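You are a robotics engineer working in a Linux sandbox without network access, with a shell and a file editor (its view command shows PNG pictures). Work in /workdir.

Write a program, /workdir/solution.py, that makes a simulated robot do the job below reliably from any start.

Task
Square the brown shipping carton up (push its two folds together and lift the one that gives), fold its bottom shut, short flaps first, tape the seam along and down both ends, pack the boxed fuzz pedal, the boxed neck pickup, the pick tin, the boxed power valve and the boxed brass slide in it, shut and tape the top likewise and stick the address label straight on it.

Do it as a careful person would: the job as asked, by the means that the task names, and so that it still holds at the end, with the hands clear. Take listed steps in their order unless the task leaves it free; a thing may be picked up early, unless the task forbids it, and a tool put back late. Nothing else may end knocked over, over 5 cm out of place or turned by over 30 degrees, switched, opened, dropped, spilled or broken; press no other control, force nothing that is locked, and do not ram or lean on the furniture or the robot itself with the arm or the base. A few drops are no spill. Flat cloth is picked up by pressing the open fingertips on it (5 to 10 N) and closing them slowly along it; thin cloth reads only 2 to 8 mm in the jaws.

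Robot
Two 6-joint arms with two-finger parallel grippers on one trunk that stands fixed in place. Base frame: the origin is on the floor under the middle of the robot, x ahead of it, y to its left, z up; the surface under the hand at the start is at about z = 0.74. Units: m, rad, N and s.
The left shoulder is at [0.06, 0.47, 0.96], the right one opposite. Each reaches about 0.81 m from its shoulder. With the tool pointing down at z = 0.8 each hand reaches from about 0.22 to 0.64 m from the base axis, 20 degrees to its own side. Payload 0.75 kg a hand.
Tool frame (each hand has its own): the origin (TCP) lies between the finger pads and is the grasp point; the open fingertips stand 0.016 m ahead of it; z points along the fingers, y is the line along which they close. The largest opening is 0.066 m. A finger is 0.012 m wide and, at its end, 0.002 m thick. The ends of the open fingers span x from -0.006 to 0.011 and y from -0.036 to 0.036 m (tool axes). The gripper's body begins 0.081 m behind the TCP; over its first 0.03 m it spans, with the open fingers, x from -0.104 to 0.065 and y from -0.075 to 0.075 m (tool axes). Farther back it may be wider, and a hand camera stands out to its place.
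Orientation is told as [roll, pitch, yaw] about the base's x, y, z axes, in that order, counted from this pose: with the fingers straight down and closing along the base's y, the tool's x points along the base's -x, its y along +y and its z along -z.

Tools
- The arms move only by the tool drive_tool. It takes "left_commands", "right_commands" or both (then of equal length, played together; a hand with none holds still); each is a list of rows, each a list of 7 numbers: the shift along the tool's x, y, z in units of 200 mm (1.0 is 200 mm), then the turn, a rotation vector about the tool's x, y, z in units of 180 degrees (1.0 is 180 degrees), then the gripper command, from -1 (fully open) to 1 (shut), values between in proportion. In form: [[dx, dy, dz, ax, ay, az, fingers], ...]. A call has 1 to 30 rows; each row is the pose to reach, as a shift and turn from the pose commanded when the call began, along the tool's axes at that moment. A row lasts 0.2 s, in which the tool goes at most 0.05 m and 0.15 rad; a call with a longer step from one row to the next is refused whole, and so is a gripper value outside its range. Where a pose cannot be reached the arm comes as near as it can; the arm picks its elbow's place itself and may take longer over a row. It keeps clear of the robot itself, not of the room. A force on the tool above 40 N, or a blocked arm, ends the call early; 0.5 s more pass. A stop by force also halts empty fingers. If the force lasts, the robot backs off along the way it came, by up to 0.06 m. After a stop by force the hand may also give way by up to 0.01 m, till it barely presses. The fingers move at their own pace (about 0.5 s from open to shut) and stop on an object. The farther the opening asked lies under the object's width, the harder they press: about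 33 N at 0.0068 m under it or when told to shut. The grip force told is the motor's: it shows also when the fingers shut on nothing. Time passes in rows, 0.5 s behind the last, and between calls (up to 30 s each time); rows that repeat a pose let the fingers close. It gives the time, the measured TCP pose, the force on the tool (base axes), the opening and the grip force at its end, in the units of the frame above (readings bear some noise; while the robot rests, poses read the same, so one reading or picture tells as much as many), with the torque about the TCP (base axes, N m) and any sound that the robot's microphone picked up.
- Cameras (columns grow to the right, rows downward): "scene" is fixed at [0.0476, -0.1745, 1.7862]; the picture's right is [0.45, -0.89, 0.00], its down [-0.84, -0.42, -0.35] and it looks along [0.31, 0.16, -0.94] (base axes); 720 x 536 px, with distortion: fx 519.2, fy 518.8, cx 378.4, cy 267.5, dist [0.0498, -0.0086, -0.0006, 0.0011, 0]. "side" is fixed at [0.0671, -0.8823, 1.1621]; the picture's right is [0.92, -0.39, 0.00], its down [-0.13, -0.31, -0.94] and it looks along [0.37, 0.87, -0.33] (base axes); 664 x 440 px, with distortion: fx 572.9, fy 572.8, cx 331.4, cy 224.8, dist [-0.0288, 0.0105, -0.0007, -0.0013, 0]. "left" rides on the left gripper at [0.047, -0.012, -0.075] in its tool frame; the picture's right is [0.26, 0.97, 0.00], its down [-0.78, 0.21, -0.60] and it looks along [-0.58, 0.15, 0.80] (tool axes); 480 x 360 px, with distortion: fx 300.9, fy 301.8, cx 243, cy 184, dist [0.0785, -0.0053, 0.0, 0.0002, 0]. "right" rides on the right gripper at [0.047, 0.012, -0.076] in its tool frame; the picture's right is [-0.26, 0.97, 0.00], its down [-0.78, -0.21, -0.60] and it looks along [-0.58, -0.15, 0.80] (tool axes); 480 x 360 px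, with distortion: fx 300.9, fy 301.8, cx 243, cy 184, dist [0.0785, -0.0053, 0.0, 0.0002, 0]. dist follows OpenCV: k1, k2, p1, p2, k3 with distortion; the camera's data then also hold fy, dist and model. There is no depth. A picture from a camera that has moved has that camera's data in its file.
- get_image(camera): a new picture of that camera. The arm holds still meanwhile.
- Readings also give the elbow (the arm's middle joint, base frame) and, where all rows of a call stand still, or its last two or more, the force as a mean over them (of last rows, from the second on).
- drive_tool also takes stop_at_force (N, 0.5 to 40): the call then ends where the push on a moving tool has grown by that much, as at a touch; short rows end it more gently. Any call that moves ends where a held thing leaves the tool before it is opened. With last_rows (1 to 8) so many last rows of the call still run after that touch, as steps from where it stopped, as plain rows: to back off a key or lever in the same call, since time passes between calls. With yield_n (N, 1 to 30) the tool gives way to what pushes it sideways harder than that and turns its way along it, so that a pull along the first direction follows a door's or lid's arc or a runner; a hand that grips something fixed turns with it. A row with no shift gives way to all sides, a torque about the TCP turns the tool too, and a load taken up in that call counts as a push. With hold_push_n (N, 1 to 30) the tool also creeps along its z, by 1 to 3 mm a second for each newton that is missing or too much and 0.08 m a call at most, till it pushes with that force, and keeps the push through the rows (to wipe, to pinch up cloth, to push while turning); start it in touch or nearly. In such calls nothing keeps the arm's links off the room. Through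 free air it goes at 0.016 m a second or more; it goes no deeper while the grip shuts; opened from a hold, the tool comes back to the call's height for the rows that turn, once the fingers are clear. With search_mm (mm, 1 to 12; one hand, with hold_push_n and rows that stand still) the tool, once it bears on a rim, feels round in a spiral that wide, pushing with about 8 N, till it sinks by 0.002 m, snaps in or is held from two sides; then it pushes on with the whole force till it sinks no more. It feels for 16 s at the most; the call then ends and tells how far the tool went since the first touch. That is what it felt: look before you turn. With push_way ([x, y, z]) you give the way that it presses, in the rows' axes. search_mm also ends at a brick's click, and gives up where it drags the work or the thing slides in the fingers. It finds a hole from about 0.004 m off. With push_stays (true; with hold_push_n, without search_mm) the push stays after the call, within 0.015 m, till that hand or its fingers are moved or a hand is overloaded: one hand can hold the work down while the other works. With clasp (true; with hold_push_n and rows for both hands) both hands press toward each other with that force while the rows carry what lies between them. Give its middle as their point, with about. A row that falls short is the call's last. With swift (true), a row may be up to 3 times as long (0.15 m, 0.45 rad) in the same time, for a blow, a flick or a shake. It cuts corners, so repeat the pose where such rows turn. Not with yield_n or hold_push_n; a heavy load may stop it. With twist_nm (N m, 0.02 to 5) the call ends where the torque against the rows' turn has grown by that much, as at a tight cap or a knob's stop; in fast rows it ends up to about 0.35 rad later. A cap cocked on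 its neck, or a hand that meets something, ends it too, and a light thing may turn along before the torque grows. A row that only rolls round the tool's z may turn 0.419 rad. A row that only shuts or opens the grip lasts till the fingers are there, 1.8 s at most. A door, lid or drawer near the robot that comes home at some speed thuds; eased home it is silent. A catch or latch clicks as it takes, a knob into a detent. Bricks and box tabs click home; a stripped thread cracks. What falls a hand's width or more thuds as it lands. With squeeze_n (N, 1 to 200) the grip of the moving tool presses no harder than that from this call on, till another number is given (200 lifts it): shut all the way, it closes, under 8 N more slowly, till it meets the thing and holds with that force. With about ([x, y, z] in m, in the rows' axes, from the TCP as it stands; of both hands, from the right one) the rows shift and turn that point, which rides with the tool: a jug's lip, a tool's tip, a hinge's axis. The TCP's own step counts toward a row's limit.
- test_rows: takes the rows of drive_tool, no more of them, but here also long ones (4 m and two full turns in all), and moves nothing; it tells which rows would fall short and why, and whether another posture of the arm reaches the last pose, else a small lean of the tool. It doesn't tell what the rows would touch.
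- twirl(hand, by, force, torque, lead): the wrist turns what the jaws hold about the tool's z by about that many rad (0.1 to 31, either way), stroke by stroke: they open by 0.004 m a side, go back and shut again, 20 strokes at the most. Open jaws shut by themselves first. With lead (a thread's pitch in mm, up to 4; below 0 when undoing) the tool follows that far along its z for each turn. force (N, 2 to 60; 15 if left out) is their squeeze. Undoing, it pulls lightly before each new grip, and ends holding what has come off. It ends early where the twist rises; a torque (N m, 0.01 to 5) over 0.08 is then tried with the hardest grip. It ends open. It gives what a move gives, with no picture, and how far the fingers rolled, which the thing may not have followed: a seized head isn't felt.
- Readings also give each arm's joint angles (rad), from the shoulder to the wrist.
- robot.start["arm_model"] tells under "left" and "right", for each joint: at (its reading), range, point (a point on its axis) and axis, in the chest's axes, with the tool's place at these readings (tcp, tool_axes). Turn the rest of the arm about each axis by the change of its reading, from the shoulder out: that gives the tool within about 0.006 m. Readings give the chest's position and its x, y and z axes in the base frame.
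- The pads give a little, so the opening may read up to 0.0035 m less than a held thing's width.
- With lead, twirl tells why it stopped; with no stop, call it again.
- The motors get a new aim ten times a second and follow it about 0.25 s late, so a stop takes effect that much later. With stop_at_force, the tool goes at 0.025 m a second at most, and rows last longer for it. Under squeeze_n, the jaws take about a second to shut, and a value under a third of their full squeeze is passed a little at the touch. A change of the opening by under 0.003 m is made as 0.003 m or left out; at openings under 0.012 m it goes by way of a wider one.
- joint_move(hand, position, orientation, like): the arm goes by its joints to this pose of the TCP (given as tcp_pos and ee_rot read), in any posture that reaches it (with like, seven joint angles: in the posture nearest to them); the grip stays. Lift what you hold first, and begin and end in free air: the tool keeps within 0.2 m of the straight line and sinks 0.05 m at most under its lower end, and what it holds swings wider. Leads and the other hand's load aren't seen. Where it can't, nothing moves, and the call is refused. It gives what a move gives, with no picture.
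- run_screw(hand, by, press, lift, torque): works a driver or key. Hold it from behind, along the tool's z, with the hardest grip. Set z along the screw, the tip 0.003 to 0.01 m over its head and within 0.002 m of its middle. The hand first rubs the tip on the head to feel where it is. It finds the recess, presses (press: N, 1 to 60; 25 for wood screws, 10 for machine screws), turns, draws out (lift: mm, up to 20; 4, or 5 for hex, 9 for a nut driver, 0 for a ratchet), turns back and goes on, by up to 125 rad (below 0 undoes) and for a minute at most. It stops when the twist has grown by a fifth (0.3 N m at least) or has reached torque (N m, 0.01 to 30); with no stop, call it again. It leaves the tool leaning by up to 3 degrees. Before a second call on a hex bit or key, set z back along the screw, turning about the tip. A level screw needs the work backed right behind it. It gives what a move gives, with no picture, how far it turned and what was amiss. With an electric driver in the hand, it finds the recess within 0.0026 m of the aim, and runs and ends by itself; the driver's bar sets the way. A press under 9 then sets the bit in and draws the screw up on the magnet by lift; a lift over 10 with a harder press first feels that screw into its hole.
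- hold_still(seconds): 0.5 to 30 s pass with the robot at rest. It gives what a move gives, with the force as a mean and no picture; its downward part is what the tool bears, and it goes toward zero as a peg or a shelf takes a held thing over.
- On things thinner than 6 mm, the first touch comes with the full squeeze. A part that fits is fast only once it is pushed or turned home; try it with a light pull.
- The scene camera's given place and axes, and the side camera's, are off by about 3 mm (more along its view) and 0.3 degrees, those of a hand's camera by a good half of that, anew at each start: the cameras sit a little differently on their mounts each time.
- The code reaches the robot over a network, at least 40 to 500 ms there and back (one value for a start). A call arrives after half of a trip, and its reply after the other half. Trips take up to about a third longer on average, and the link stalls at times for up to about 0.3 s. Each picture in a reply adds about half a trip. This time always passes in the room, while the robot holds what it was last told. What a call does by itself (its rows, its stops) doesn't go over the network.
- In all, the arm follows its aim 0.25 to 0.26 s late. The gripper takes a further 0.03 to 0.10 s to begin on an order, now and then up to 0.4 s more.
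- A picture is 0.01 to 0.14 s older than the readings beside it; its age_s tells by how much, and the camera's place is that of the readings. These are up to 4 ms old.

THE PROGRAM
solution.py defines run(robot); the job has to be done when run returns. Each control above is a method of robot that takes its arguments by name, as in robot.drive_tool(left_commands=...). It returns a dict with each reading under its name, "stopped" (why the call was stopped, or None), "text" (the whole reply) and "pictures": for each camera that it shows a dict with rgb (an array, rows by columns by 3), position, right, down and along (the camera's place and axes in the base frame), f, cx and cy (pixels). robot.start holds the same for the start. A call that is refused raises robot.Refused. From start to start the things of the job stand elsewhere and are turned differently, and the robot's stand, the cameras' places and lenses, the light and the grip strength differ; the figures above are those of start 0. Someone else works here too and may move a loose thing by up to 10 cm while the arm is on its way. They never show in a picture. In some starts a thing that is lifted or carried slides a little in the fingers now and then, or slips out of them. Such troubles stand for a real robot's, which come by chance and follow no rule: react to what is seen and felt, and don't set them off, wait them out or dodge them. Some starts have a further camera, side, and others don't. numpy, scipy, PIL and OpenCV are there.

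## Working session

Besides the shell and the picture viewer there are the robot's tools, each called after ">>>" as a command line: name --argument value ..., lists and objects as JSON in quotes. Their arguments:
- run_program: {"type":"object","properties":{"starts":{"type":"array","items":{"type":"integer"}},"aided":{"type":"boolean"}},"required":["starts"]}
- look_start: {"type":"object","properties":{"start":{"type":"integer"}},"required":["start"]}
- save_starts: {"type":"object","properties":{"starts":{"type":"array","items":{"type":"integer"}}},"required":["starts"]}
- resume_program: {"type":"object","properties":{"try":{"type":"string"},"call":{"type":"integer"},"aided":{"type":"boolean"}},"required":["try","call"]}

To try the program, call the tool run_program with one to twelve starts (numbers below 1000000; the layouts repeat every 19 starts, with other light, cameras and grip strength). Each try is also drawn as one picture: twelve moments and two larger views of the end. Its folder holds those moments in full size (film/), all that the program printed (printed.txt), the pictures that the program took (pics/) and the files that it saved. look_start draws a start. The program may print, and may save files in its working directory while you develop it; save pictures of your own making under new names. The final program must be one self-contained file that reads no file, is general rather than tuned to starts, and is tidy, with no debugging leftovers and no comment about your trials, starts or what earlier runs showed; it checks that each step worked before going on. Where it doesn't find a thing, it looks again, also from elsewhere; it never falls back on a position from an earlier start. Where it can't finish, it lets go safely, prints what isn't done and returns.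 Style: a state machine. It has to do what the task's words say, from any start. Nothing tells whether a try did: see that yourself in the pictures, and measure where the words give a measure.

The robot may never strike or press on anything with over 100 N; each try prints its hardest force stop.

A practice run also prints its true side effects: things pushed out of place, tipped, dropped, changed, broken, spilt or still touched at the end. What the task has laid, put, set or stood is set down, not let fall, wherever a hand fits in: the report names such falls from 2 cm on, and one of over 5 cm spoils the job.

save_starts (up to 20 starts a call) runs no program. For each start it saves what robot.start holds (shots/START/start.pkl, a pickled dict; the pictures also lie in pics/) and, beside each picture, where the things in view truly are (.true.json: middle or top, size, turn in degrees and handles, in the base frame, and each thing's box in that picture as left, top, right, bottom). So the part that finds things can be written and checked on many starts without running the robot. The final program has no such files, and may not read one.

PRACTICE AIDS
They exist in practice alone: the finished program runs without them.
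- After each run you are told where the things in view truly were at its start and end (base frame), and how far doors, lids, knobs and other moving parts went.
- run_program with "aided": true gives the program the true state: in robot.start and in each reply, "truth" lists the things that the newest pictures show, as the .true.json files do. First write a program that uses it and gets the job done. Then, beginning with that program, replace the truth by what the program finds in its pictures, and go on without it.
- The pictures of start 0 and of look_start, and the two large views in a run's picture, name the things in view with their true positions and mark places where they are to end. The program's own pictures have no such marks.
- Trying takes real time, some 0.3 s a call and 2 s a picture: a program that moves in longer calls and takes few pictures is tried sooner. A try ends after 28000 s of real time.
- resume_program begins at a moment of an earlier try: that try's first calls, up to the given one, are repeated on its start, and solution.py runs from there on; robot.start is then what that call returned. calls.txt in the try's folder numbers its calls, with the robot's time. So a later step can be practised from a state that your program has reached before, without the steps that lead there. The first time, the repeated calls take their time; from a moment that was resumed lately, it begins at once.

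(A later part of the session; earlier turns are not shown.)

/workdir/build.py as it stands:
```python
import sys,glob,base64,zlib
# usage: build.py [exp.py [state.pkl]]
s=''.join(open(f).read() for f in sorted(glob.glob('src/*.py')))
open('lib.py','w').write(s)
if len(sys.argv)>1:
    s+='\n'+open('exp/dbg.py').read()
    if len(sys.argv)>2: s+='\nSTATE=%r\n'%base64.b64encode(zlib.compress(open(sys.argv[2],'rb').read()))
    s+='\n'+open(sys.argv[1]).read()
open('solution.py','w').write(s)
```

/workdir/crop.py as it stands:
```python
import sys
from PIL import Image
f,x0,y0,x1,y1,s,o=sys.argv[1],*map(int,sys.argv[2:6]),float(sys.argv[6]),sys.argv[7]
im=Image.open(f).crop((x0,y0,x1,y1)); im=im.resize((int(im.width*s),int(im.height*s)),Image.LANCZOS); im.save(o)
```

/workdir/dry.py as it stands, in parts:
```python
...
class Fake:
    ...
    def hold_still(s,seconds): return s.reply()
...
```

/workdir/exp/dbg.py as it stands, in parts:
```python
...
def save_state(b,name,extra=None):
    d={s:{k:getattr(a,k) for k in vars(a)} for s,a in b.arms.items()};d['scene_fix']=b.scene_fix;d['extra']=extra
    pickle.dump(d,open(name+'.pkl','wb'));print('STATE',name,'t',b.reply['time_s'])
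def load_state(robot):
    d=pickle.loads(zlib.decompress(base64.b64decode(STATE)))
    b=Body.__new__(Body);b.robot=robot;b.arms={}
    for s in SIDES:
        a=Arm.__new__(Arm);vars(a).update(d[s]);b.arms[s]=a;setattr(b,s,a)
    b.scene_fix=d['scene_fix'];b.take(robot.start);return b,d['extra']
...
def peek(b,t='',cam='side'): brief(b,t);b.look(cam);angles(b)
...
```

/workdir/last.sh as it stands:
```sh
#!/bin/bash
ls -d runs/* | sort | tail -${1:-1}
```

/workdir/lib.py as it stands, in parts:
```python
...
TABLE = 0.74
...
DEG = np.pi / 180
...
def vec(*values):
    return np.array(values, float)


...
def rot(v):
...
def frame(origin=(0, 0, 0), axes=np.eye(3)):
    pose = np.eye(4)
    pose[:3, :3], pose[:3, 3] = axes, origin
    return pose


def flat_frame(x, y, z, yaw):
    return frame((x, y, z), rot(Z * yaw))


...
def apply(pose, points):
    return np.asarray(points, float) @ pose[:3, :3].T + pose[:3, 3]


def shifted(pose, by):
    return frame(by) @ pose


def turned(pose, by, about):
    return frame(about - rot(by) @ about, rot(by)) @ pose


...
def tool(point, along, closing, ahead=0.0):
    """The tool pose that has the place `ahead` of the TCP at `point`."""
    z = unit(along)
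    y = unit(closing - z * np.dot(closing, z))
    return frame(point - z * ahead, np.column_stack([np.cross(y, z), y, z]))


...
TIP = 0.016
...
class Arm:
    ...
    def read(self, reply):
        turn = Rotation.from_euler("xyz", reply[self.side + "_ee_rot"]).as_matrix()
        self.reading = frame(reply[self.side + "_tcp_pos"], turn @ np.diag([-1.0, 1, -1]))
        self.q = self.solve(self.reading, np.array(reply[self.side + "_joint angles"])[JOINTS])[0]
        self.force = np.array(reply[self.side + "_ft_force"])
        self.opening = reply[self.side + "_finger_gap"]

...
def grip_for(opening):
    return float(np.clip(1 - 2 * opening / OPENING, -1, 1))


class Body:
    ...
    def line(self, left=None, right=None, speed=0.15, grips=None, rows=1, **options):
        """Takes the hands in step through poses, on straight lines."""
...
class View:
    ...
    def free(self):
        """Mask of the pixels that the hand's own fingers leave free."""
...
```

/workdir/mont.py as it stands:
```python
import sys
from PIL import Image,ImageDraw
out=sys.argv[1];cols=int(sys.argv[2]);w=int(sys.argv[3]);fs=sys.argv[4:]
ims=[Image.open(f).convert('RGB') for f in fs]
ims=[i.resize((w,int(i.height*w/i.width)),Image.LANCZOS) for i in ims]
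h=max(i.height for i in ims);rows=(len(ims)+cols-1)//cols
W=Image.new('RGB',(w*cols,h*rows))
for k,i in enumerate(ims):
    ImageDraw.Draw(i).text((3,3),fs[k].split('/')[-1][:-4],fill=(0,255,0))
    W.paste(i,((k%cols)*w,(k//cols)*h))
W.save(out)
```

>>> run_program --starts '[11]' --aided true

```text
start 11: the program ran to its end; ended at 58 s after 58 calls; force stops 0; side effects: none; picture: runs/029_start11/film.png
truly, at the start (base frame, m): brown shipping carton middle [0.384, 0.023, 0.742], turned -85.0 degrees; boxed fuzz pedal middle [0.515, 0.307, 0.768], turned -88.0 degrees; brown shipping carton inside top [0.339, 0.019, 0.813], turned -85.0 degrees; boxed neck pickup middle [0.432, 0.312, 0.759], turned -93.0 degrees; pick tin middle [0.35, 0.322, 0.754], turned -85.0 degrees; boxed power valve middle [0.495, 0.209, 0.762], turned 1.0 degrees; boxed brass slide middle [0.365, 0.22, 0.759], turned -4.0 degrees; address label middle [0.362, -0.45, 0.815], turned -90.0 degrees; brown shipping carton back bottom flap middle [0.309, -0.124, 0.751], turned to 0.0 degrees (shut 90.0, open 0.0); order tray middle [0.43, 0.272, 0.746], turned -90.0 degrees; brown shipping carton right bottom flap middle [0.316, -0.153, 0.744], turned to -0.0 degrees (shut 90.0, open 0.0); brown shipping carton front bottom flap middle [0.298, 0.016, 0.742], turned to 0.0 degrees (shut 90.0, open 0.0); brown shipping carton back wall middle [0.395, -0.117, 0.751], turned to 178.0 degrees (shut 90.0, open 0.0); brown shipping carton left bottom flap middle [0.299, 0.046, 0.748], turned to 0.0 degrees (shut 90.0, open 0.0); brown shipping carton left wall middle [0.381, 0.053, 0.748], turned to 2.0 degrees (shut 90.0, open 0.0); brown shipping carton left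 top flap middle [0.463, 0.06, 0.748], turned to 0.0 degrees (shut 90.0, open 0.0)
truly, at the end (base frame, m): brown shipping carton middle [0.374, 0.019, 0.742], turned -70.0 degrees; boxed fuzz pedal middle [0.515, 0.308, 0.768], turned -88.0 degrees; brown shipping carton inside top [0.332, 0.003, 0.813], turned -70.0 degrees; boxed neck pickup middle [0.432, 0.313, 0.759], turned -93.0 degrees; pick tin middle [0.35, 0.323, 0.754], turned -85.0 degrees; boxed power valve middle [0.495, 0.21, 0.762], turned 1.0 degrees; boxed brass slide middle [0.365, 0.221, 0.759], turned -4.0 degrees; address label middle [0.362, -0.45, 0.815], turned -90.0 degrees; brown shipping carton left wall middle [0.354, 0.074, 0.8], turned to 52.0 degrees (shut 90.0, open 0.0); brown shipping carton right wall middle [0.424, -0.117, 0.798], turned to 52.0 degrees (shut 90.0, open 0.0); brown shipping carton left bottom flap middle [0.276, 0.045, 0.8], turned to 0.0 degrees (shut 90.0, open 0.0); brown shipping carton right bottom flap middle [0.347, -0.145, 0.798], turned to -0.0 degrees (shut 90.0, open 0.0); brown shipping carton back wall middle [0.404, -0.062, 0.856], turned to 128.0 degrees (shut 90.0, open 0.0); brown shipping carton right top flap middle [0.502, -0.088, 0.797], turned to -0.9 degrees (shut 90.0, open 0.0); brown shipping carton left top flap middle [0.431, 0.102, 0.8], turned to 0.5 degrees (shut 90.0, open 0.0); brown shipping carton back bottom flap middle [0.323, -0.092, 0.856], turned to 0.0 degrees (shut 90.0, open 0.0)
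truly, parts that move: brown shipping carton back bottom flap turns from 90 (shut) to 0 (open) degrees: 0 at the start, 0 to 0 on the way, 0 at the end; brown shipping carton right bottom flap turns from 90 (shut) to 0 (open) degrees: -0 at the start, -0 to -0 on the way, -0 at the end; brown shipping carton front bottom flap turns from 90 (shut) to 0 (open) degrees: 0 at the start, 0 to 0.1 on the way, 0.1 at the end; brown shipping carton back wall turns from 90 (shut) to 0 (open) degrees: 178 at the start, 71.1 to 178 on the way, 128 at the end; brown shipping carton left bottom flap turns from 90 (shut) to 0 (open) degrees: 0 at the start, 0 to 0 on the way, 0 at the end; brown shipping carton left wall turns from 90 (shut) to 0 (open) degrees: 2 at the start, 2 to 108.9 on the way, 52 at the end; brown shipping carton left top flap turns from 90 (shut) to 0 (open) degrees: 0 at the start, 0 to 0.5 on the way, 0.5 at the end; brown shipping carton back top flap turns from 90 (shut) to 0 (open) degrees: 0 at the start, 0 to 6.8 on the way, 1 at the end
kW=83 leftW=97 rightW=97 | ([0.39, -0.101, 0.742], -84.0, 0)
let go t 38.2   | l tip [0.375 0.027 0.752] F [-2.6  3.4  1.9] | r tip [ 0.408 -0.259  0.882] F [ 4.1  3.2 -0.3]
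     backW=125 leftW=55 rightW=55 | ([0.391, -0.099, 0.742], -84.0, 0)
STATE s3a t 38.2
pre t 42.9   | l tip [0.375 0.026 0.752] F [-1.4  3.   1.3] | r tip [ 0.401 -0.285  0.819] F [-2.  -0.6  2. ]
     backW=125 leftW=55 rightW=55 | ([0.391, -0.099, 0.742], -84.0, 0)
(48, 60) t 44.4   | l tip [0.375 0.017 0.754] F [-1.7  2.2  1.5] | r tip [ 0.397 -0.245  0.831] F [-0.7 -0.1 -2.9]
     backW=123 leftW=57 rightW=57 | ([0.39, -0.076, 0.742], -85.0, 0)
(70, 80) t 45.9   | l tip [0.375 0.017 0.754] F [-0.7  2.8  1.6] | r tip [ 0.392 -0.209  0.844] F [-0.3 -1.4 -2.7]
     backW=118 leftW=62 rightW=62 | ([0.39, -0.079, 0.759], -85.0, 10)
(90,) t 47.1   | l tip [0.372 0.022 0.754] F [ 2.6 -3.6 -2.9] | r tip [ 0.391 -0.191  0.847] F [-3.9 -3.4  1.3]
     backW=118 leftW=62 rightW=62 | ([0.39, -0.074, 0.768], -85.0, 15)
100 t 48.6   | l tip [0.372 0.022 0.764] F [ 2.4 -1.9 -3.1] | r tip [ 0.385 -0.166  0.845] F [-3.  -2.7  2. ]
     backW=120 leftW=60 rightW=60 | ([0.39, -0.069, 0.787], -85.0, 27)
0 t 49.5   | l tip [0.372 0.021 0.78 ] F [ 2.6 -2.8 -3.6] | r tip [ 0.384 -0.165  0.859] F [-1.3 -0.6 -2.7]
     backW=122 leftW=58 rightW=58 | ([0.39, -0.068, 0.789], -85.0, 28)
30 t 51.2   | l tip [0.344 0.033 0.841] F [-0.6 -0.9 -4. ] | r tip [ 0.397 -0.148  0.91 ] F [-4.9 -2.1  0.2]
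     backW=122 leftW=58 rightW=58 | ([0.386, -0.051, 0.79], -86.0, 29)
60 t 53.0   | l tip [0.326 0.046 0.882] F [-4.   2.5  2.5] | r tip [ 0.408 -0.131  0.918] F [-6.8 -2.8  1.1]
     backW=122 leftW=58 rightW=58 | ([0.397, -0.025, 0.787], -76.0, 27)
90 t 54.6   | l tip [0.324 0.061 0.893] F [-3.2  3.8  4.9] | r tip [ 0.417 -0.118  0.882] F [-7.1 -5.1  1.6]
     backT=6 backW=121 leftW=59 rightW=59 | ([0.388, 0.009, 0.774], -69.0, 17)
down t 55.9   | l tip [0.326 0.06  0.888] F [-2.1  2.8 15.5] | r tip [ 0.423 -0.124  0.866] F [-4.7 -8.3  4.4]
     backT=7 backW=118 leftW=62 rightW=62 | ([0.389, 0.007, 0.766], -68.0, 13)
released t 57.6   | l tip [0.312 0.109 0.868] F [ 3.6 -2.7 -3.4] | r tip [ 0.428 -0.17   0.867] F [ 7.9  2.5 -3.1]
     backT=1 backW=128 leftW=52 rightW=52 | ([0.374, 0.019, 0.742], -70.0, 0)
STATE s3 t 57.6
 t 57.6   | l tip [0.312 0.109 0.868] F [ 3.6 -2.7 -3.4] | r tip [ 0.428 -0.17   0.867] F [ 7.9  2.5 -3.1]
     backT=1 backW=128 leftW=52 rightT=-1 rightW=52 | ([0.374, 0.019, 0.742], -70.0, 0)
```

```bash
cd /workdir; d=$(./last.sh); head -12 $d/printed.txt; f=($d/pics/*_side.png); for i in 3 5 6 7 9 10; do python3 crop.py ${f[$i]} 170 60 600 360 1.2 v/c$i.png; done; python3 mont.py v/m.png 3 490 v/c[35679].png v/c10.png; grep  image $d/calls.txt | head -8
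```

```text
90 t 25.9   | l tip [0.385 0.022 0.74 ] F [-2.4  6.1  3.3] | r tip [ 0.403 -0.176  0.885] F [-2.2 -5.4  3.5]
     backW=94 leftW=86 rightW=86 | ([0.393, -0.077, 0.743], -85.0, 1)
left off t 31.0   | l tip [0.368 0.074 0.796] F [ 3.3 -3.3 -2.4] | r tip [ 0.405 -0.173  0.886] F [ 0.8 -0.6 11. ]
     backW=84 leftW=96 rightW=96 | ([0.395, -0.099, 0.742], -84.0, 0)
over t 32.5   | l tip [0.368 0.075 0.795] F [ 3.3 -3.6 -2.6] | r tip [ 0.399 -0.142  0.88 ] F [-1.6 -2.6  4.7]
     backW=71 leftW=109 rightW=109 | ([0.392, -0.099, 0.742], -84.0, 0)
back t 33.9   | l tip [0.368 0.075 0.796] F [ 2.8 -2.4 -2.6] | r tip [ 0.399 -0.17   0.886] F [2.4 4.6 7.5]
     backW=83 leftW=97 rightW=98 | ([0.39, -0.101, 0.742], -84.0, 0)
left in t 35.8   | l tip [0.374 0.027 0.753] F [-1.6  3.2  2.8] | r tip [ 0.4   -0.17   0.886] F [2.5 3.5 8.3]
     backW=83 leftW=97 rightW=97 | ([0.39, -0.101, 0.742], -84.0, 0)
let go t 38.2   | l tip [0.375 0.027 0.752] F [-2.6  3.4  1.9] | r tip [ 0.408 -0.259  0.882] F [ 4.1  3.2 -0.3]
     backW=125 leftW=55 rightW=55 | ([0.391, -0.099, 0.742], -84.0, 0)
23 25.9 s get_image
26 31.0 s get_image
28 32.5 s get_image
30 34.0 s get_image
32 35.9 s get_image
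34 38.3 s get_image
37 43.0 s get_image
39 44.5 s get_image
```

View /workdir/v/m.png

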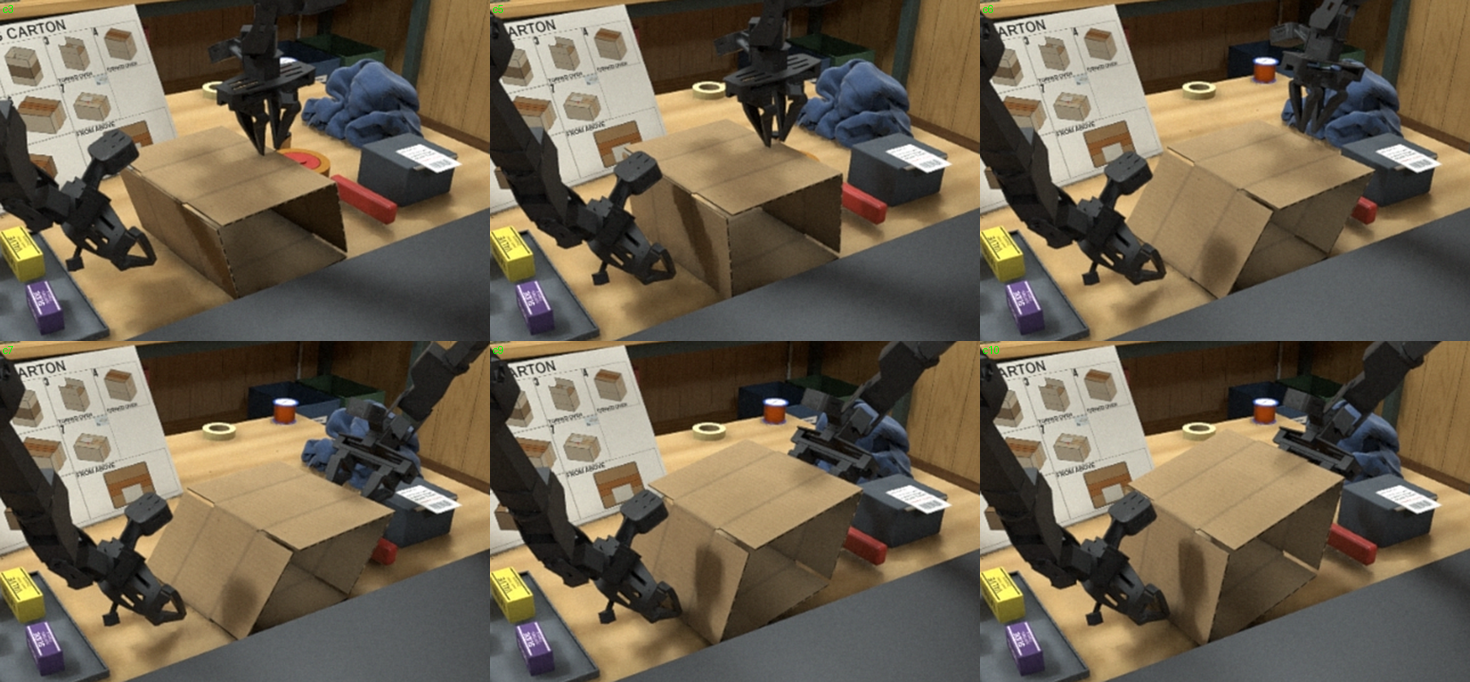

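```bash
cd /workdir; cat > exp/f2.py <<'EOF'
def run(robot):
    b,e=load_state(robot)
    W=flat_frame(.397,-.088,TABLE,1*DEG);x,y=W[:3,0],W[:3,1]
    b.line(left=[shifted(b.left.aim,y*.08+Z*.1),tool(vec(.36,.25,.98),-Z,Y)],free=True)
    P0=b.right.aim
    def at(th): return shifted(P0,y*.14*(np.cos(88*DEG)-np.cos(th*DEG))+Z*.14*(np.sin(th*DEG)-1))
    def lean(P,a): return turned(P,x*a*DEG,apply(P,Z*TIP))
    for th in(100,112,124,136):
        if b.line(right=[lean(at(th-6),(th-94)*.5),lean(at(th),(th-88)*.5)],speed=.06,pushes=dict(right=-Z*3+y*2)): break
        peek(b,th)
    b.line(right=[shifted(b.right.pose,Z*.03-y*.02),shifted(b.right.pose,Z*.09-y*.1)],speed=.05);peek(b,'off')
    robot.hold_still(seconds=15);peek(b,'later')
    save_state(b,'f2')
EOF
python3 build.py exp/f2.py s1.pkl; python3 dry.py
```

```text
dry ok: 12 s, 6 calls
```

>>> resume_program --try "019_start11" --call 29 --aided true

```text
start 11: the program ran to its end; ended at 56 s after 13 calls; force stops 0; side effects: none; picture: runs/030_start11/film.png
truly, at the start (base frame, m): brown shipping carton middle [0.384, 0.023, 0.742], turned -85.0 degrees; boxed fuzz pedal middle [0.515, 0.307, 0.768], turned -88.0 degrees; brown shipping carton inside top [0.339, 0.019, 0.813], turned -85.0 degrees; boxed neck pickup middle [0.432, 0.312, 0.759], turned -93.0 degrees; pick tin middle [0.35, 0.322, 0.754], turned -85.0 degrees; boxed power valve middle [0.495, 0.209, 0.762], turned 1.0 degrees; boxed brass slide middle [0.365, 0.22, 0.759], turned -4.0 degrees; address label middle [0.362, -0.45, 0.815], turned -90.0 degrees; brown shipping carton back bottom flap middle [0.309, -0.124, 0.751], turned to 0.0 degrees (shut 90.0, open 0.0); order tray middle [0.43,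 0.272, 0.746], turned -90.0 degrees; brown shipping carton right bottom flap middle [0.316, -0.153, 0.744], turned to -0.0 degrees (shut 90.0, open 0.0); brown shipping carton front bottom flap middle [0.298, 0.016, 0.742], turned to 0.0 degrees (shut 90.0, open 0.0); brown shipping carton back wall middle [0.395, -0.117, 0.751], turned to 178.0 degrees (shut 90.0, open 0.0); brown shipping carton left bottom flap middle [0.299, 0.046, 0.748], turned to 0.0 degrees (shut 90.0, open 0.0); brown shipping carton left wall middle [0.381, 0.053, 0.748], turned to 2.0 degrees (shut 90.0, open 0.0); brown shipping carton left top flap middle [0.463, 0.06, 0.748], turned to 0.0 degrees (shut 90.0, open 0.0)
truly, at the end (base frame, m): brown shipping carton middle [0.399, -0.051, 0.742], turned -88.0 degrees; boxed fuzz pedal middle [0.515, 0.307, 0.768], turned -88.0 degrees; brown shipping carton inside top [0.355, -0.052, 0.813], turned -88.0 degrees; boxed neck pickup middle [0.432, 0.312, 0.759], turned -93.0 degrees; pick tin middle [0.35, 0.322, 0.754], turned -85.0 degrees; boxed power valve middle [0.495, 0.209, 0.762], turned 1.0 degrees; boxed brass slide middle [0.365, 0.22, 0.759], turned -4.0 degrees; address label middle [0.362, -0.45, 0.815], turned -90.0 degrees; brown shipping carton back wall middle [0.4, -0.077, 0.883], turned to 100.9 degrees (shut 90.0, open 0.0); brown shipping carton right wall middle [0.403, -0.166, 0.812], turned to 79.1 degrees (shut 90.0, open 0.0); brown shipping carton back bottom flap middle [0.314, -0.08, 0.883], turned to 0.0 degrees (shut 90.0, open 0.0); brown shipping carton back top flap middle [0.487, -0.074, 0.883], turned to 0.0 degrees (shut 90.0, open 0.0); brown shipping carton right bottom flap middle [0.321, -0.169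, 0.812], turned to -0.0 degrees (shut 90.0, open 0.0); brown shipping carton right top flap middle [0.486, -0.163, 0.812], turned to -0.0 degrees (shut 90.0, open 0.0); red tape gun middle [0.457, -0.294, 0.769], turned 3.0 degrees; order tray middle [0.43, 0.272, 0.746], turned -90.0 degrees
truly, parts that move: brown shipping carton back bottom flap turns from 90 (shut) to 0 (open) degrees: 0 at the start, 0 to 0 on the way, 0 at the end; brown shipping carton right bottom flap turns from 90 (shut) to 0 (open) degrees: -0 at the start, -0 to -0 on the way, -0 at the end; brown shipping carton front bottom flap turns from 90 (shut) to 0 (open) degrees: 0 at the start, 0 to 0 on the way, 0 at the end; brown shipping carton back wall turns from 90 (shut) to 0 (open) degrees: 178 at the start, 45 to 178 on the way, 100.9 at the end; brown shipping carton left bottom flap turns from 90 (shut) to 0 (open) degrees: 0 at the start, 0 to 0 on the way, 0 at the end; brown shipping carton left wall turns from 90 (shut) to 0 (open) degrees: 2 at the start, 2 to 135 on the way, 79.1 at the end; brown shipping carton left top flap turns from 90 (shut) to 0 (open) degrees: 0 at the start, 0 to 0 on the way, 0 at the end; brown shipping carton right wall turns from 90 (shut) to 0 (open) degrees: 87.7 at the start, 79.1 to 135 on the way, 79.1 at the end
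100 t 32.9   | l tip [0.359 0.25  0.965] F [-0.7  0.2 -1.9] | r tip [ 0.4   -0.151  0.884] F [-2.7 -3.9  4.7]
     backW=80 rightW=100 | ([0.397, -0.088, 0.742], -89.0, 0)
112 t 34.3   | l tip [0.359 0.25  0.965] F [-0.7  1.6 -2.2] | r tip [ 0.4   -0.121  0.875] F [-3.  -2.2  3.1]
     backW=68 rightW=112 | ([0.397, -0.085, 0.742], -89.0, 0)
124 t 35.6   | l tip [0.359 0.25  0.966] F [-0.1  1.5 -2.3] | r tip [ 0.397 -0.094  0.862] F [-0.2  1.7  4.4]
     backW=55 leftW=125 rightW=125 | ([0.397, -0.085, 0.742], -89.0, 0)
136 t 37.0   | l tip [0.359 0.249 0.966] F [ 0.5  0.  -2.5] | r tip [ 0.4   -0.072  0.848] F [-1.3 -4.3 12.5]
     backW=45 leftW=135 rightW=135 | ([0.4, -0.081, 0.742], -89.0, 0)
off t 40.5   | l tip [0.36  0.249 0.967] F [ 0.5  0.4 -0.7] | r tip [ 0.4   -0.173  0.938] F [ 3.8  3.5 -0.2]
     backW=101 leftW=79 rightW=79 | ([0.399, -0.051, 0.742], -88.0, 0)
later t 40.5   | l tip [0.36  0.249 0.967] F [ 0.5  0.4 -0.7] | r tip [ 0.4   -0.173  0.938] F [ 3.8  3.5 -0.2]
     backW=101 leftW=79 rightW=79 | ([0.399, -0.051, 0.742], -88.0, 0)
STATE f2 t 40.5
```

```bash
cd /workdir
d=$(./last.sh); cp $d/f2.pkl .; tail -3 $d/calls.txt
cat > exp/s4.py <<'EOF'
def prong(s,alpha=45*DEG):
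    return tool(vec(0,0,0),vec(0,-s*np.cos(alpha),-np.sin(alpha)),s*X)@frame((.006,0,-TIP))
def run(robot):
    b,e=load_state(robot)
    W=flat_frame(.4,-.064,TABLE+.072,2*DEG);x,y=W[:3,0],W[:3,1]
    def CL(s,out=0,up=0): return W@frame((-.005,s*(.1035+out),.005+up),rot(Y*-20*DEG))@prong(s)
    def UP(s): return W@frame((0,s*.17,.1))@prong(s)
    g=grip_for(.06)
    b.line([UP(1),CL(1,.025,.01)],[shifted(b.right.aim,-y*.06),UP(-1),CL(-1,.025,.01)],grips=dict(left=g,right=g),free=True)
    b.line(CL(1,.015),CL(-1,.015),speed=.05,free=True)
    sq=dict(left=-y*6,right=y*6)
    b.line(CL(1),CL(-1),speed=.04)
    b.line(CL(1),CL(-1),rows=4,pushes=sq);peek(b,'clasped')
    c0=W[:3,3];c1=vec(.38,-.04,0)
    def T(gam,up=.015):
        gam*=DEG;p=c0+(c1-c0)*gam/(90*DEG);p[2]=TABLE+.121*np.sin(gam)+.072*np.cos(gam)+up
        return [shifted(turned(CL(s),y*gam,c0),p-c0) for s in(1,-1)]
    for gs in((0,15,30,45),(60,75,90)):
        b.line(*map(list,zip(*[T(g) for g in gs])),speed=.12,pushes=sq);peek(b,gs)
    P=T(90,-.002);b.line(*P,speed=.04,pushes=sq);peek(b,'down')
    b.line(shifted(P[0],y*.02),shifted(P[1],-y*.02),speed=.04,free=True);peek(b,'released')
    K=flat_frame(.38,-.04,TABLE+.121,2*DEG)
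    def F(s,phi,r=.04,out=0,al=45):
        p=phi*DEG;n=vec(0,s*np.cos(p),np.sin(p))
        return K@frame(vec(0,s*.102,.047)+r*vec(0,-s*np.sin(p),np.cos(p))+n*(.002+out))@prong(s,al*DEG)
    g=grip_for(.04)
    b.line(F(1,0,out=.025),F(-1,0,out=.025),grips=dict(left=g,right=g),free=True);peek(b,'pre')
    save_state(b,'s4')
    last=0
    for ph,al in((30,45),(60,45),(80,45),(95,45),(110,52),(125,60),(135,65)):
        r=np.interp(ph,(90,135),(.04,.035));lo=np.interp(ph,(45,90),(0,.008))
        if b.line([F(1,(ph+last)/2,r,lo,al),F(1,ph,r,lo,al)],[F(-1,(ph+last)/2,r,lo,al),F(-1,ph,r,lo,al)],speed=.06): break
        peek(b,ph);last=ph
    b.line([F(1,90,out=.01,al=50),F(1,50,out=.03)],[F(-1,90,out=.01,al=50),F(-1,50,out=.03)],speed=.06);peek(b,'off')
    save_state(b,'s5');peek(b,'','scene')
EOF
python3 build.py exp/s4.py f2.pkl; python3 dry.py
```

```text
40 40.5 s get_image
41 56.1 s hold_still
42 56.2 s get_image
dry ok: 30 s, 17 calls
```

>>> resume_program --try "030_start11" --call 40 --aided true

```text
start 11: the program ran to its end; ended at 71 s after 32 calls; force stops 0; side effects: none; picture: runs/031_start11/film.png
truly, at the start (base frame, m): brown shipping carton middle [0.384, 0.023, 0.742], turned -85.0 degrees; boxed fuzz pedal middle [0.515, 0.307, 0.768], turned -88.0 degrees; brown shipping carton inside top [0.339, 0.019, 0.813], turned -85.0 degrees; boxed neck pickup middle [0.432, 0.312, 0.759], turned -93.0 degrees; pick tin middle [0.35, 0.322, 0.754], turned -85.0 degrees; boxed power valve middle [0.495, 0.209, 0.762], turned 1.0 degrees; boxed brass slide middle [0.365, 0.22, 0.759], turned -4.0 degrees; address label middle [0.362, -0.45, 0.815], turned -90.0 degrees; brown shipping carton back bottom flap middle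 [0.309, -0.124, 0.751], turned to 0.0 degrees (shut 90.0, open 0.0); order tray middle [0.43, 0.272, 0.746], turned -90.0 degrees; brown shipping carton right bottom flap middle [0.316, -0.153, 0.744], turned to -0.0 degrees (shut 90.0, open 0.0); brown shipping carton front bottom flap middle [0.298, 0.016, 0.742], turned to 0.0 degrees (shut 90.0, open 0.0); brown shipping carton back wall middle [0.395, -0.117, 0.751], turned to 178.0 degrees (shut 90.0, open 0.0); brown shipping carton left bottom flap middle [0.299, 0.046, 0.748], turned to 0.0 degrees (shut 90.0, open 0.0); brown shipping carton left wall middle [0.381, 0.053, 0.748], turned to 2.0 degrees (shut 90.0, open 0.0); brown shipping carton left top flap middle [0.463, 0.06, 0.748], turned to 0.0 degrees (shut 90.0, open 0.0)
truly, at the end (base frame, m): brown shipping carton middle [0.403, 0.062, 0.745], turned -90.0 degrees; boxed fuzz pedal middle [0.515, 0.307, 0.768], turned -88.0 degrees; brown shipping carton inside top [0.359, 0.059, 0.817], turned -90.0 degrees; boxed neck pickup middle [0.432, 0.312, 0.759], turned -93.0 degrees; pick tin middle [0.35, 0.322, 0.754], turned -85.0 degrees; boxed power valve middle [0.495, 0.209, 0.762], turned 1.0 degrees; boxed brass slide middle [0.365, 0.22, 0.759], turned -4.0 degrees; address label middle [0.362, -0.45, 0.815], turned -90.0 degrees; brown shipping carton back wall middle [0.403, -0.029, 0.856], turned to 128.4 degrees (shut 90.0, open 0.0); brown shipping carton back bottom flap middle [0.317, -0.029, 0.856], turned to 0.0 degrees (shut 90.0, open 0.0); brown shipping carton left wall middle [0.403, 0.118, 0.806], turned to 51.6 degrees (shut 90.0, open 0.0); brown shipping carton left bottom flap middle [0.321, 0.118, 0.806], turned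 to 0.0 degrees (shut 90.0, open 0.0); brown shipping carton right wall middle [0.403, -0.085, 0.796], turned to 51.6 degrees (shut 90.0, open 0.0); brown shipping carton back top flap middle [0.489, -0.029, 0.856], turned to 0.0 degrees (shut 90.0, open 0.0); brown shipping carton right bottom flap middle [0.321, -0.085, 0.796], turned to -0.0 degrees (shut 90.0, open 0.0); brown shipping carton left top flap middle [0.486, 0.118, 0.806], turned to -0.0 degrees (shut 90.0, open 0.0)
truly, parts that move: brown shipping carton back bottom flap turns from 90 (shut) to 0 (open) degrees: 0 at the start, 0 to 0 on the way, 0 at the end; brown shipping carton right bottom flap turns from 90 (shut) to 0 (open) degrees: -0 at the start, -0 to -0 on the way, -0 at the end; brown shipping carton front bottom flap turns from 90 (shut) to 0 (open) degrees: 0 at the start, 0 to 0 on the way, 0 at the end; brown shipping carton back wall turns from 90 (shut) to 0 (open) degrees: 178 at the start, 45 to 178 on the way, 128.4 at the end; brown shipping carton left bottom flap turns from 90 (shut) to 0 (open) degrees: 0 at the start, 0 to 0 on the way, 0 at the end; brown shipping carton left wall turns from 90 (shut) to 0 (open) degrees: 2 at the start, 2 to 87.7 on the way, 51.6 at the end; brown shipping carton left top flap turns from 90 (shut) to 0 (open) degrees: 0 at the start, 0 to 0 on the way, -0 at the end; brown shipping carton right wall turns from 90 (shut) to 0 (open) degrees: 87.7 at the start, 39.9 to 135 on the way, 51.6 at the end
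| r tip [ 0.387 -0.152  0.895] F [-4.8 -1.8  0.2]
     backW=111 leftW=69 rightW=69 | ([0.395, 0.003, 0.742], -83.0, 0)
(60, 75, 90) t 55.0   | l tip [0.371 0.057 0.881] F [-5.1  2.8  1.5] | r tip [ 0.381 -0.139  0.881] F [-5.4 -2.7  3. ]
     backW=131 leftW=49 rightW=49 | ([0.402, 0.048, 0.744], -90.0, 1)
down t 56.3   | l tip [0.371 0.056 0.866] F [-3.8  3.   1.6] | r tip [ 0.382 -0.139  0.864] F [-6.  -2.1  5.1]
     backW=140 leftW=40 rightW=40 | ([0.403, 0.062, 0.745], -90.0, 2)
released t 57.5   | l tip [0.375 0.086 0.861] F [ 5.6 -2.7 -3.8] | r tip [ 0.386 -0.167  0.858] F [ 6.4  1.6 -2.8]
     backW=132 leftW=48 rightW=48 | ([0.403, 0.062, 0.745], -90.0, 2)
pre t 60.2   | l tip [0.375 0.094 0.945] F [ 3.9 -4.2 -0.6] | r tip [ 0.385 -0.176  0.947] F [ 4.7  1.5 -1.3]
     backW=128 leftW=52 rightW=52 | ([0.403, 0.062, 0.745], -90.0, 2)
STATE s4 t 60.2
30 t 61.8   | l tip [0.377 0.049 0.938] F [-3.3  3.3  0. ] | r tip [ 0.383 -0.13   0.939] F [-3.6 -2.6 -0.2]
     backW=128 leftW=52 rightW=52 | ([0.403, 0.062, 0.745], -90.0, 2)
60 t 62.8   | l tip [0.379 0.035 0.927] F [-3.4  3.7  0.8] | r tip [ 0.383 -0.116  0.927] F [-3.2 -2.3  0.9]
     backW=128 leftW=52 rightW=52 | ([0.403, 0.062, 0.745], -90.0, 2)
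80 t 63.7   | l tip [0.379 0.029 0.918] F [-3.   2.8  1.5] | r tip [ 0.383 -0.11   0.918] F [-3.4 -2.6  0.7]
     backW=128 leftW=52 rightW=52 | ([0.403, 0.062, 0.745], -90.0, 2)
95 t 64.6   | l tip [0.38  0.027 0.911] F [ 0.1 -0.6  1.7] | r tip [ 0.383 -0.107  0.91 ] F [ 1.1 -0.7  2.6]
     backW=128 leftW=52 rightW=52 | ([0.403, 0.062, 0.745], -90.0, 2)
110 t 65.9   | l tip [0.379 0.029 0.9  ] F [-3.6  3.6 -1.3] | r tip [ 0.383 -0.108  0.9  ] F [-3.4 -3.7  0. ]
     backW=128 leftW=52 rightW=52 | ([0.403, 0.062, 0.745], -90.0, 2)
125 t 67.2   | l tip [0.379 0.032 0.892] F [-3.4  4.2 -0.6] | r tip [ 0.382 -0.114  0.891] F [-3.6 -3.4 -0.2]
     backW=128 leftW=52 rightW=52 | ([0.403, 0.062, 0.745], -90.0, 2)
135 t 68.3   | l tip [0.378 0.036 0.887] F [-3.   3.6 -0.8] | r tip [ 0.382 -0.117  0.887] F [-3.1 -4.  -0.6]
     backW=128 leftW=52 rightW=52 | ([0.403, 0.062, 0.745], -90.0, 2)
off t 70.8   | l tip [0.376 0.056 0.954] F [ 4.6 -3.1  0.8] | r tip [ 0.382 -0.136  0.953] F [ 3.9  2.6 -0.7]
     backW=128 leftW=52 rightW=52 | ([0.403, 0.062, 0.745], -90.0, 2)
STATE s5 t 70.8
 t 70.8   | l tip [0.376 0.056 0.954] F [ 4.6 -3.1  0.8] | r tip [ 0.382 -0.136  0.953] F [ 3.9  2.6 -0.7]
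     backW=128 leftW=52 rightW=52 | ([0.403, 0.062, 0.745], -90.0, 2)
```

```bash
cd /workdir; d=$(./last.sh); head -5 $d/printed.txt; f=($d/pics/*_side.png); g=(runs/030_start11/pics/*_side.png);python3 crop.py ${g[4]} 170 60 600 360 1.2 v/c0.png; for i in 0 1; do python3 crop.py ${f[$i]} 170 60 600 360 1.2 v/c1$i.png; done; python3 mont.py v/m.png 3 490 v/c0.png v/c10.png v/c11.png;ls $d/film
```

```text
clasped t 50.5   | l tip [0.389 0.038 0.814] F [-1.1  4.4  2.2] | r tip [ 0.4   -0.168  0.814] F [-1.3 -3.3  1.9]
     backW=109 leftW=71 rightW=71 | ([0.404, -0.047, 0.752], -83.0, 6)
(0, 15, 30, 45) t 52.8   | l tip [0.377 0.048 0.897] F [-4.3  3.7 -0.1] | r tip [ 0.387 -0.152  0.895] F [-4.8 -1.8  0.2]
     backW=111 leftW=69 rightW=69 | ([0.395, 0.003, 0.742], -83.0, 0)
(60, 75, 90) t 55.0   | l tip [0.371 0.057 0.881] F [-5.1  2.8  1.5] | r tip [ 0.381 -0.139  0.881] F [-5.4 -2.7  3. ]
00_29s.png
01_34s.png
02_34s.png
03_40s.png
04_47s.png
05_53s.png
06_53s.png
07_60s.png
08_66s.png
09_71s.png
10_71s.png
11_71s.png
```

View /workdir/v/m.png

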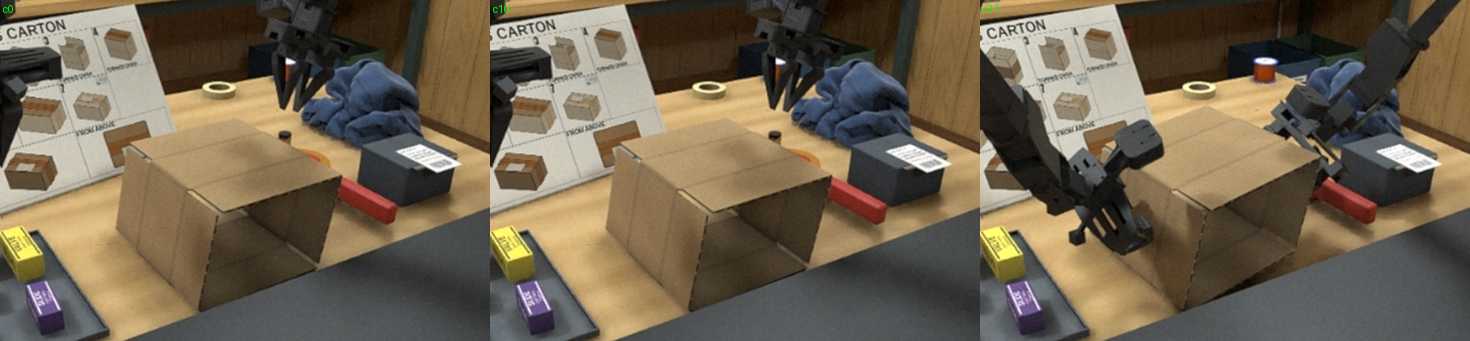

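```bash
cd /workdir; python3 - <<'EOF'
s=open('exp/s4.py').read()
s=s.replace("def CL(s,out=0,up=0): return W@frame((-.005,s*(.1035+out),.005+up),rot(Y*-20*DEG))@prong(s)",
"def CL(s,out=0,up=0,d=0): return W@frame((-.005,s*(.1035+out),.005+up),rot(X*d*DEG)@rot(Y*-20*DEG))@prong(s)")
s=s.replace("CL(1,.015),CL(-1,.015)","CL(1,.01,0,11),CL(-1,.01,0,11)").replace("CL(1,.025,.01)","CL(1,.025,.01,11)").replace("CL(-1,.025,.01)","CL(-1,.025,.01,11)")
s=s.replace("""    b.line(CL(1),CL(-1),speed=.04)
    b.line(CL(1),CL(-1),rows=4,pushes=sq);peek(b,'clasped')""","""    peek(b,'pre')
    b.line(CL(1,0,0,11),CL(-1,0,0,11),speed=.04);peek(b,'touch')
    b.line(CL(1,0,0,11),CL(-1,0,0,11),rows=4,pushes=dict(left=-y*5,right=y*5));peek(b,'light')
    b.line(CL(1,0,0,11),CL(-1,0,0,11),rows=4,pushes=sq);peek(b,'clasped')
    b.line(CL(1),CL(-1),rows=5,pushes=sq);peek(b,'squared')""")
s=s.replace("sq=dict(left=-y*6,right=y*6)","sq=dict(left=-y*12,right=y*12)")
s=s.replace("for gs in((0,15,30,45),(60,75,90)):","for gs in((0,),(15,30,45),(60,75,90)):")
s=s[:s.index("    K=flat_frame")]+"    save_state(b,'s4')\n"
open('exp/s4b.py','w').write(s)
EOF
python3 build.py exp/s4b.py f2.pkl; python3 dry.py
```

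```text
  File "/workdir/dry.py", line 36, in <module>
    with contextlib.redirect_stdout(io.StringIO()): ns['run'](f)
                                                    ~~~~~~~~~^^^
  File "solution.py", line 573, in run
    b.line(CL(1,.01,0,11),CL(-1,.01,0,11),speed=.05,free=True)
    ~~~~~~^^^^^^^^^^^^^^^^^^^^^^^^^^^^^^^^^^^^^^^^^^^^^^^^^^^^
  File "solution.py", line 305, in line
    raise Trouble(f"the {side} hand cannot reach along its way")
Trouble: the right hand cannot reach along its way

{'left': array([  47.,   26.,  110.,   51.,   15., -106.]), 'right': array([  19.,   26.,  130.,  106.,   48., -175.])}
```

>>> resume_program --try "030_start11" --call 40 --aided true

```text
start 11: the program crashed; ended at 47 s after 1 calls; force stops 0; side effects: none; picture: runs/032_start11/film.png
truly, at the start (base frame, m): brown shipping carton middle [0.384, 0.023, 0.742], turned -85.0 degrees; boxed fuzz pedal middle [0.515, 0.307, 0.768], turned -88.0 degrees; brown shipping carton inside top [0.339, 0.019, 0.813], turned -85.0 degrees; boxed neck pickup middle [0.432, 0.312, 0.759], turned -93.0 degrees; pick tin middle [0.35, 0.322, 0.754], turned -85.0 degrees; boxed power valve middle [0.495, 0.209, 0.762], turned 1.0 degrees; boxed brass slide middle [0.365, 0.22, 0.759], turned -4.0 degrees; address label middle [0.362, -0.45, 0.815], turned -90.0 degrees; brown shipping carton back bottom flap middle [0.309, -0.124, 0.751], turned to 0.0 degrees (shut 90.0, open 0.0); order tray middle [0.43, 0.272, 0.746], turned -90.0 degrees; brown shipping carton right bottom flap middle [0.316, -0.153, 0.744], turned to -0.0 degrees (shut 90.0, open 0.0); brown shipping carton front bottom flap middle [0.298, 0.016, 0.742], turned to 0.0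 degrees (shut 90.0, open 0.0); brown shipping carton back wall middle [0.395, -0.117, 0.751], turned to 178.0 degrees (shut 90.0, open 0.0); brown shipping carton left bottom flap middle [0.299, 0.046, 0.748], turned to 0.0 degrees (shut 90.0, open 0.0); brown shipping carton left wall middle [0.381, 0.053, 0.748], turned to 2.0 degrees (shut 90.0, open 0.0); brown shipping carton left top flap middle [0.463, 0.06, 0.748], turned to 0.0 degrees (shut 90.0, open 0.0)
truly, at the end (base frame, m): brown shipping carton middle [0.399, -0.051, 0.742], turned -88.0 degrees; boxed fuzz pedal middle [0.515, 0.307, 0.768], turned -88.0 degrees; brown shipping carton inside top [0.355, -0.052, 0.813], turned -88.0 degrees; boxed neck pickup middle [0.432, 0.312, 0.759], turned -93.0 degrees; pick tin middle [0.35, 0.322, 0.754], turned -85.0 degrees; boxed power valve middle [0.495, 0.209, 0.762], turned 1.0 degrees; boxed brass slide middle [0.365, 0.22, 0.759], turned -4.0 degrees; address label middle [0.362, -0.45, 0.815], turned -90.0 degrees; brown shipping carton right wall middle [0.403, -0.166, 0.812], turned to 79.1 degrees (shut 90.0, open 0.0); brown shipping carton left wall middle [0.397, 0.038, 0.813], turned to 79.1 degrees (shut 90.0, open 0.0); brown shipping carton right bottom flap middle [0.321, -0.169, 0.812], turned to -0.0 degrees (shut 90.0, open 0.0); brown shipping carton left bottom flap middle [0.314, 0.035, 0.813], turned to -0.0 degrees (shut 90.0, open 0.0); brown shipping carton right top flap middle [0.486, -0.163, 0.812], turned to -0.0 degrees (shut 90.0, open 0.0); brown shipping carton left top flap middle [0.479, 0.04, 0.813], turned to 0.0 degrees (shut 90.0, open 0.0); red tape gun middle [0.457, -0.294, 0.769], turned 3.0 degrees; brown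 shipping carton back wall middle [0.4, -0.077, 0.883], turned to 100.9 degrees (shut 90.0, open 0.0)
truly, parts that move: brown shipping carton back bottom flap turns from 90 (shut) to 0 (open) degrees: 0 at the start, 0 to 0 on the way, 0 at the end; brown shipping carton right bottom flap turns from 90 (shut) to 0 (open) degrees: -0 at the start, -0 to -0 on the way, -0 at the end; brown shipping carton front bottom flap turns from 90 (shut) to 0 (open) degrees: 0 at the start, 0 to 0 on the way, 0 at the end; brown shipping carton back wall turns from 90 (shut) to 0 (open) degrees: 178 at the start, 100.9 to 178 on the way, 100.9 at the end; brown shipping carton left bottom flap turns from 90 (shut) to 0 (open) degrees: 0 at the start, 0 to 0 on the way, -0 at the end; brown shipping carton left wall turns from 90 (shut) to 0 (open) degrees: 2 at the start, 2 to 79.1 on the way, 79.1 at the end; brown shipping carton left top flap turns from 90 (shut) to 0 (open) degrees: 0 at the start, 0 to 0 on the way, 0 at the end; brown shipping carton right wall turns from 90 (shut) to 0 (open) degrees: 79.1 at the start, 79.1 to 79.1 on the way, 79.1 at the end
Traceback (most recent call last):
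  File "solution.py", line 573, in run
    b.line(CL(1,.01,0,11),CL(-1,.01,0,11),speed=.05,free=True)
    ~~~~~~^^^^^^^^^^^^^^^^^^^^^^^^^^^^^^^^^^^^^^^^^^^^^^^^^^^^
  File "solution.py", line 305, in line
    raise Trouble(f"the {side} hand cannot reach along its way")
<run_path>.Trouble: the right hand cannot reach along its way
```

```bash
cd /workdir; python3 - <<'EOF'
s=open('exp/s4b.py').read()
s=s.replace("def CL(s,out=0,up=0,d=0): return W@frame((-.005,s*(.1035+out),.005+up),rot(X*d*DEG)@rot(Y*-20*DEG))@prong(s)",
"""def CL(s,out=0,up=0,d=0):
        a=rot(Y*-17*DEG)@vec(0,-s,-1);n=rot(X*d*DEG)@Y
        return W@tool(vec(-.005,s*(.1035+out),.005+up),a,np.cross(n,a)*-s)@frame((.006,0,-TIP))""")
open('exp/s4b.py','w').write(s)
EOF
python3 build.py exp/s4b.py f2.pkl; python3 dry.py
```

```text
dry ok: 21 s, 11 calls
```

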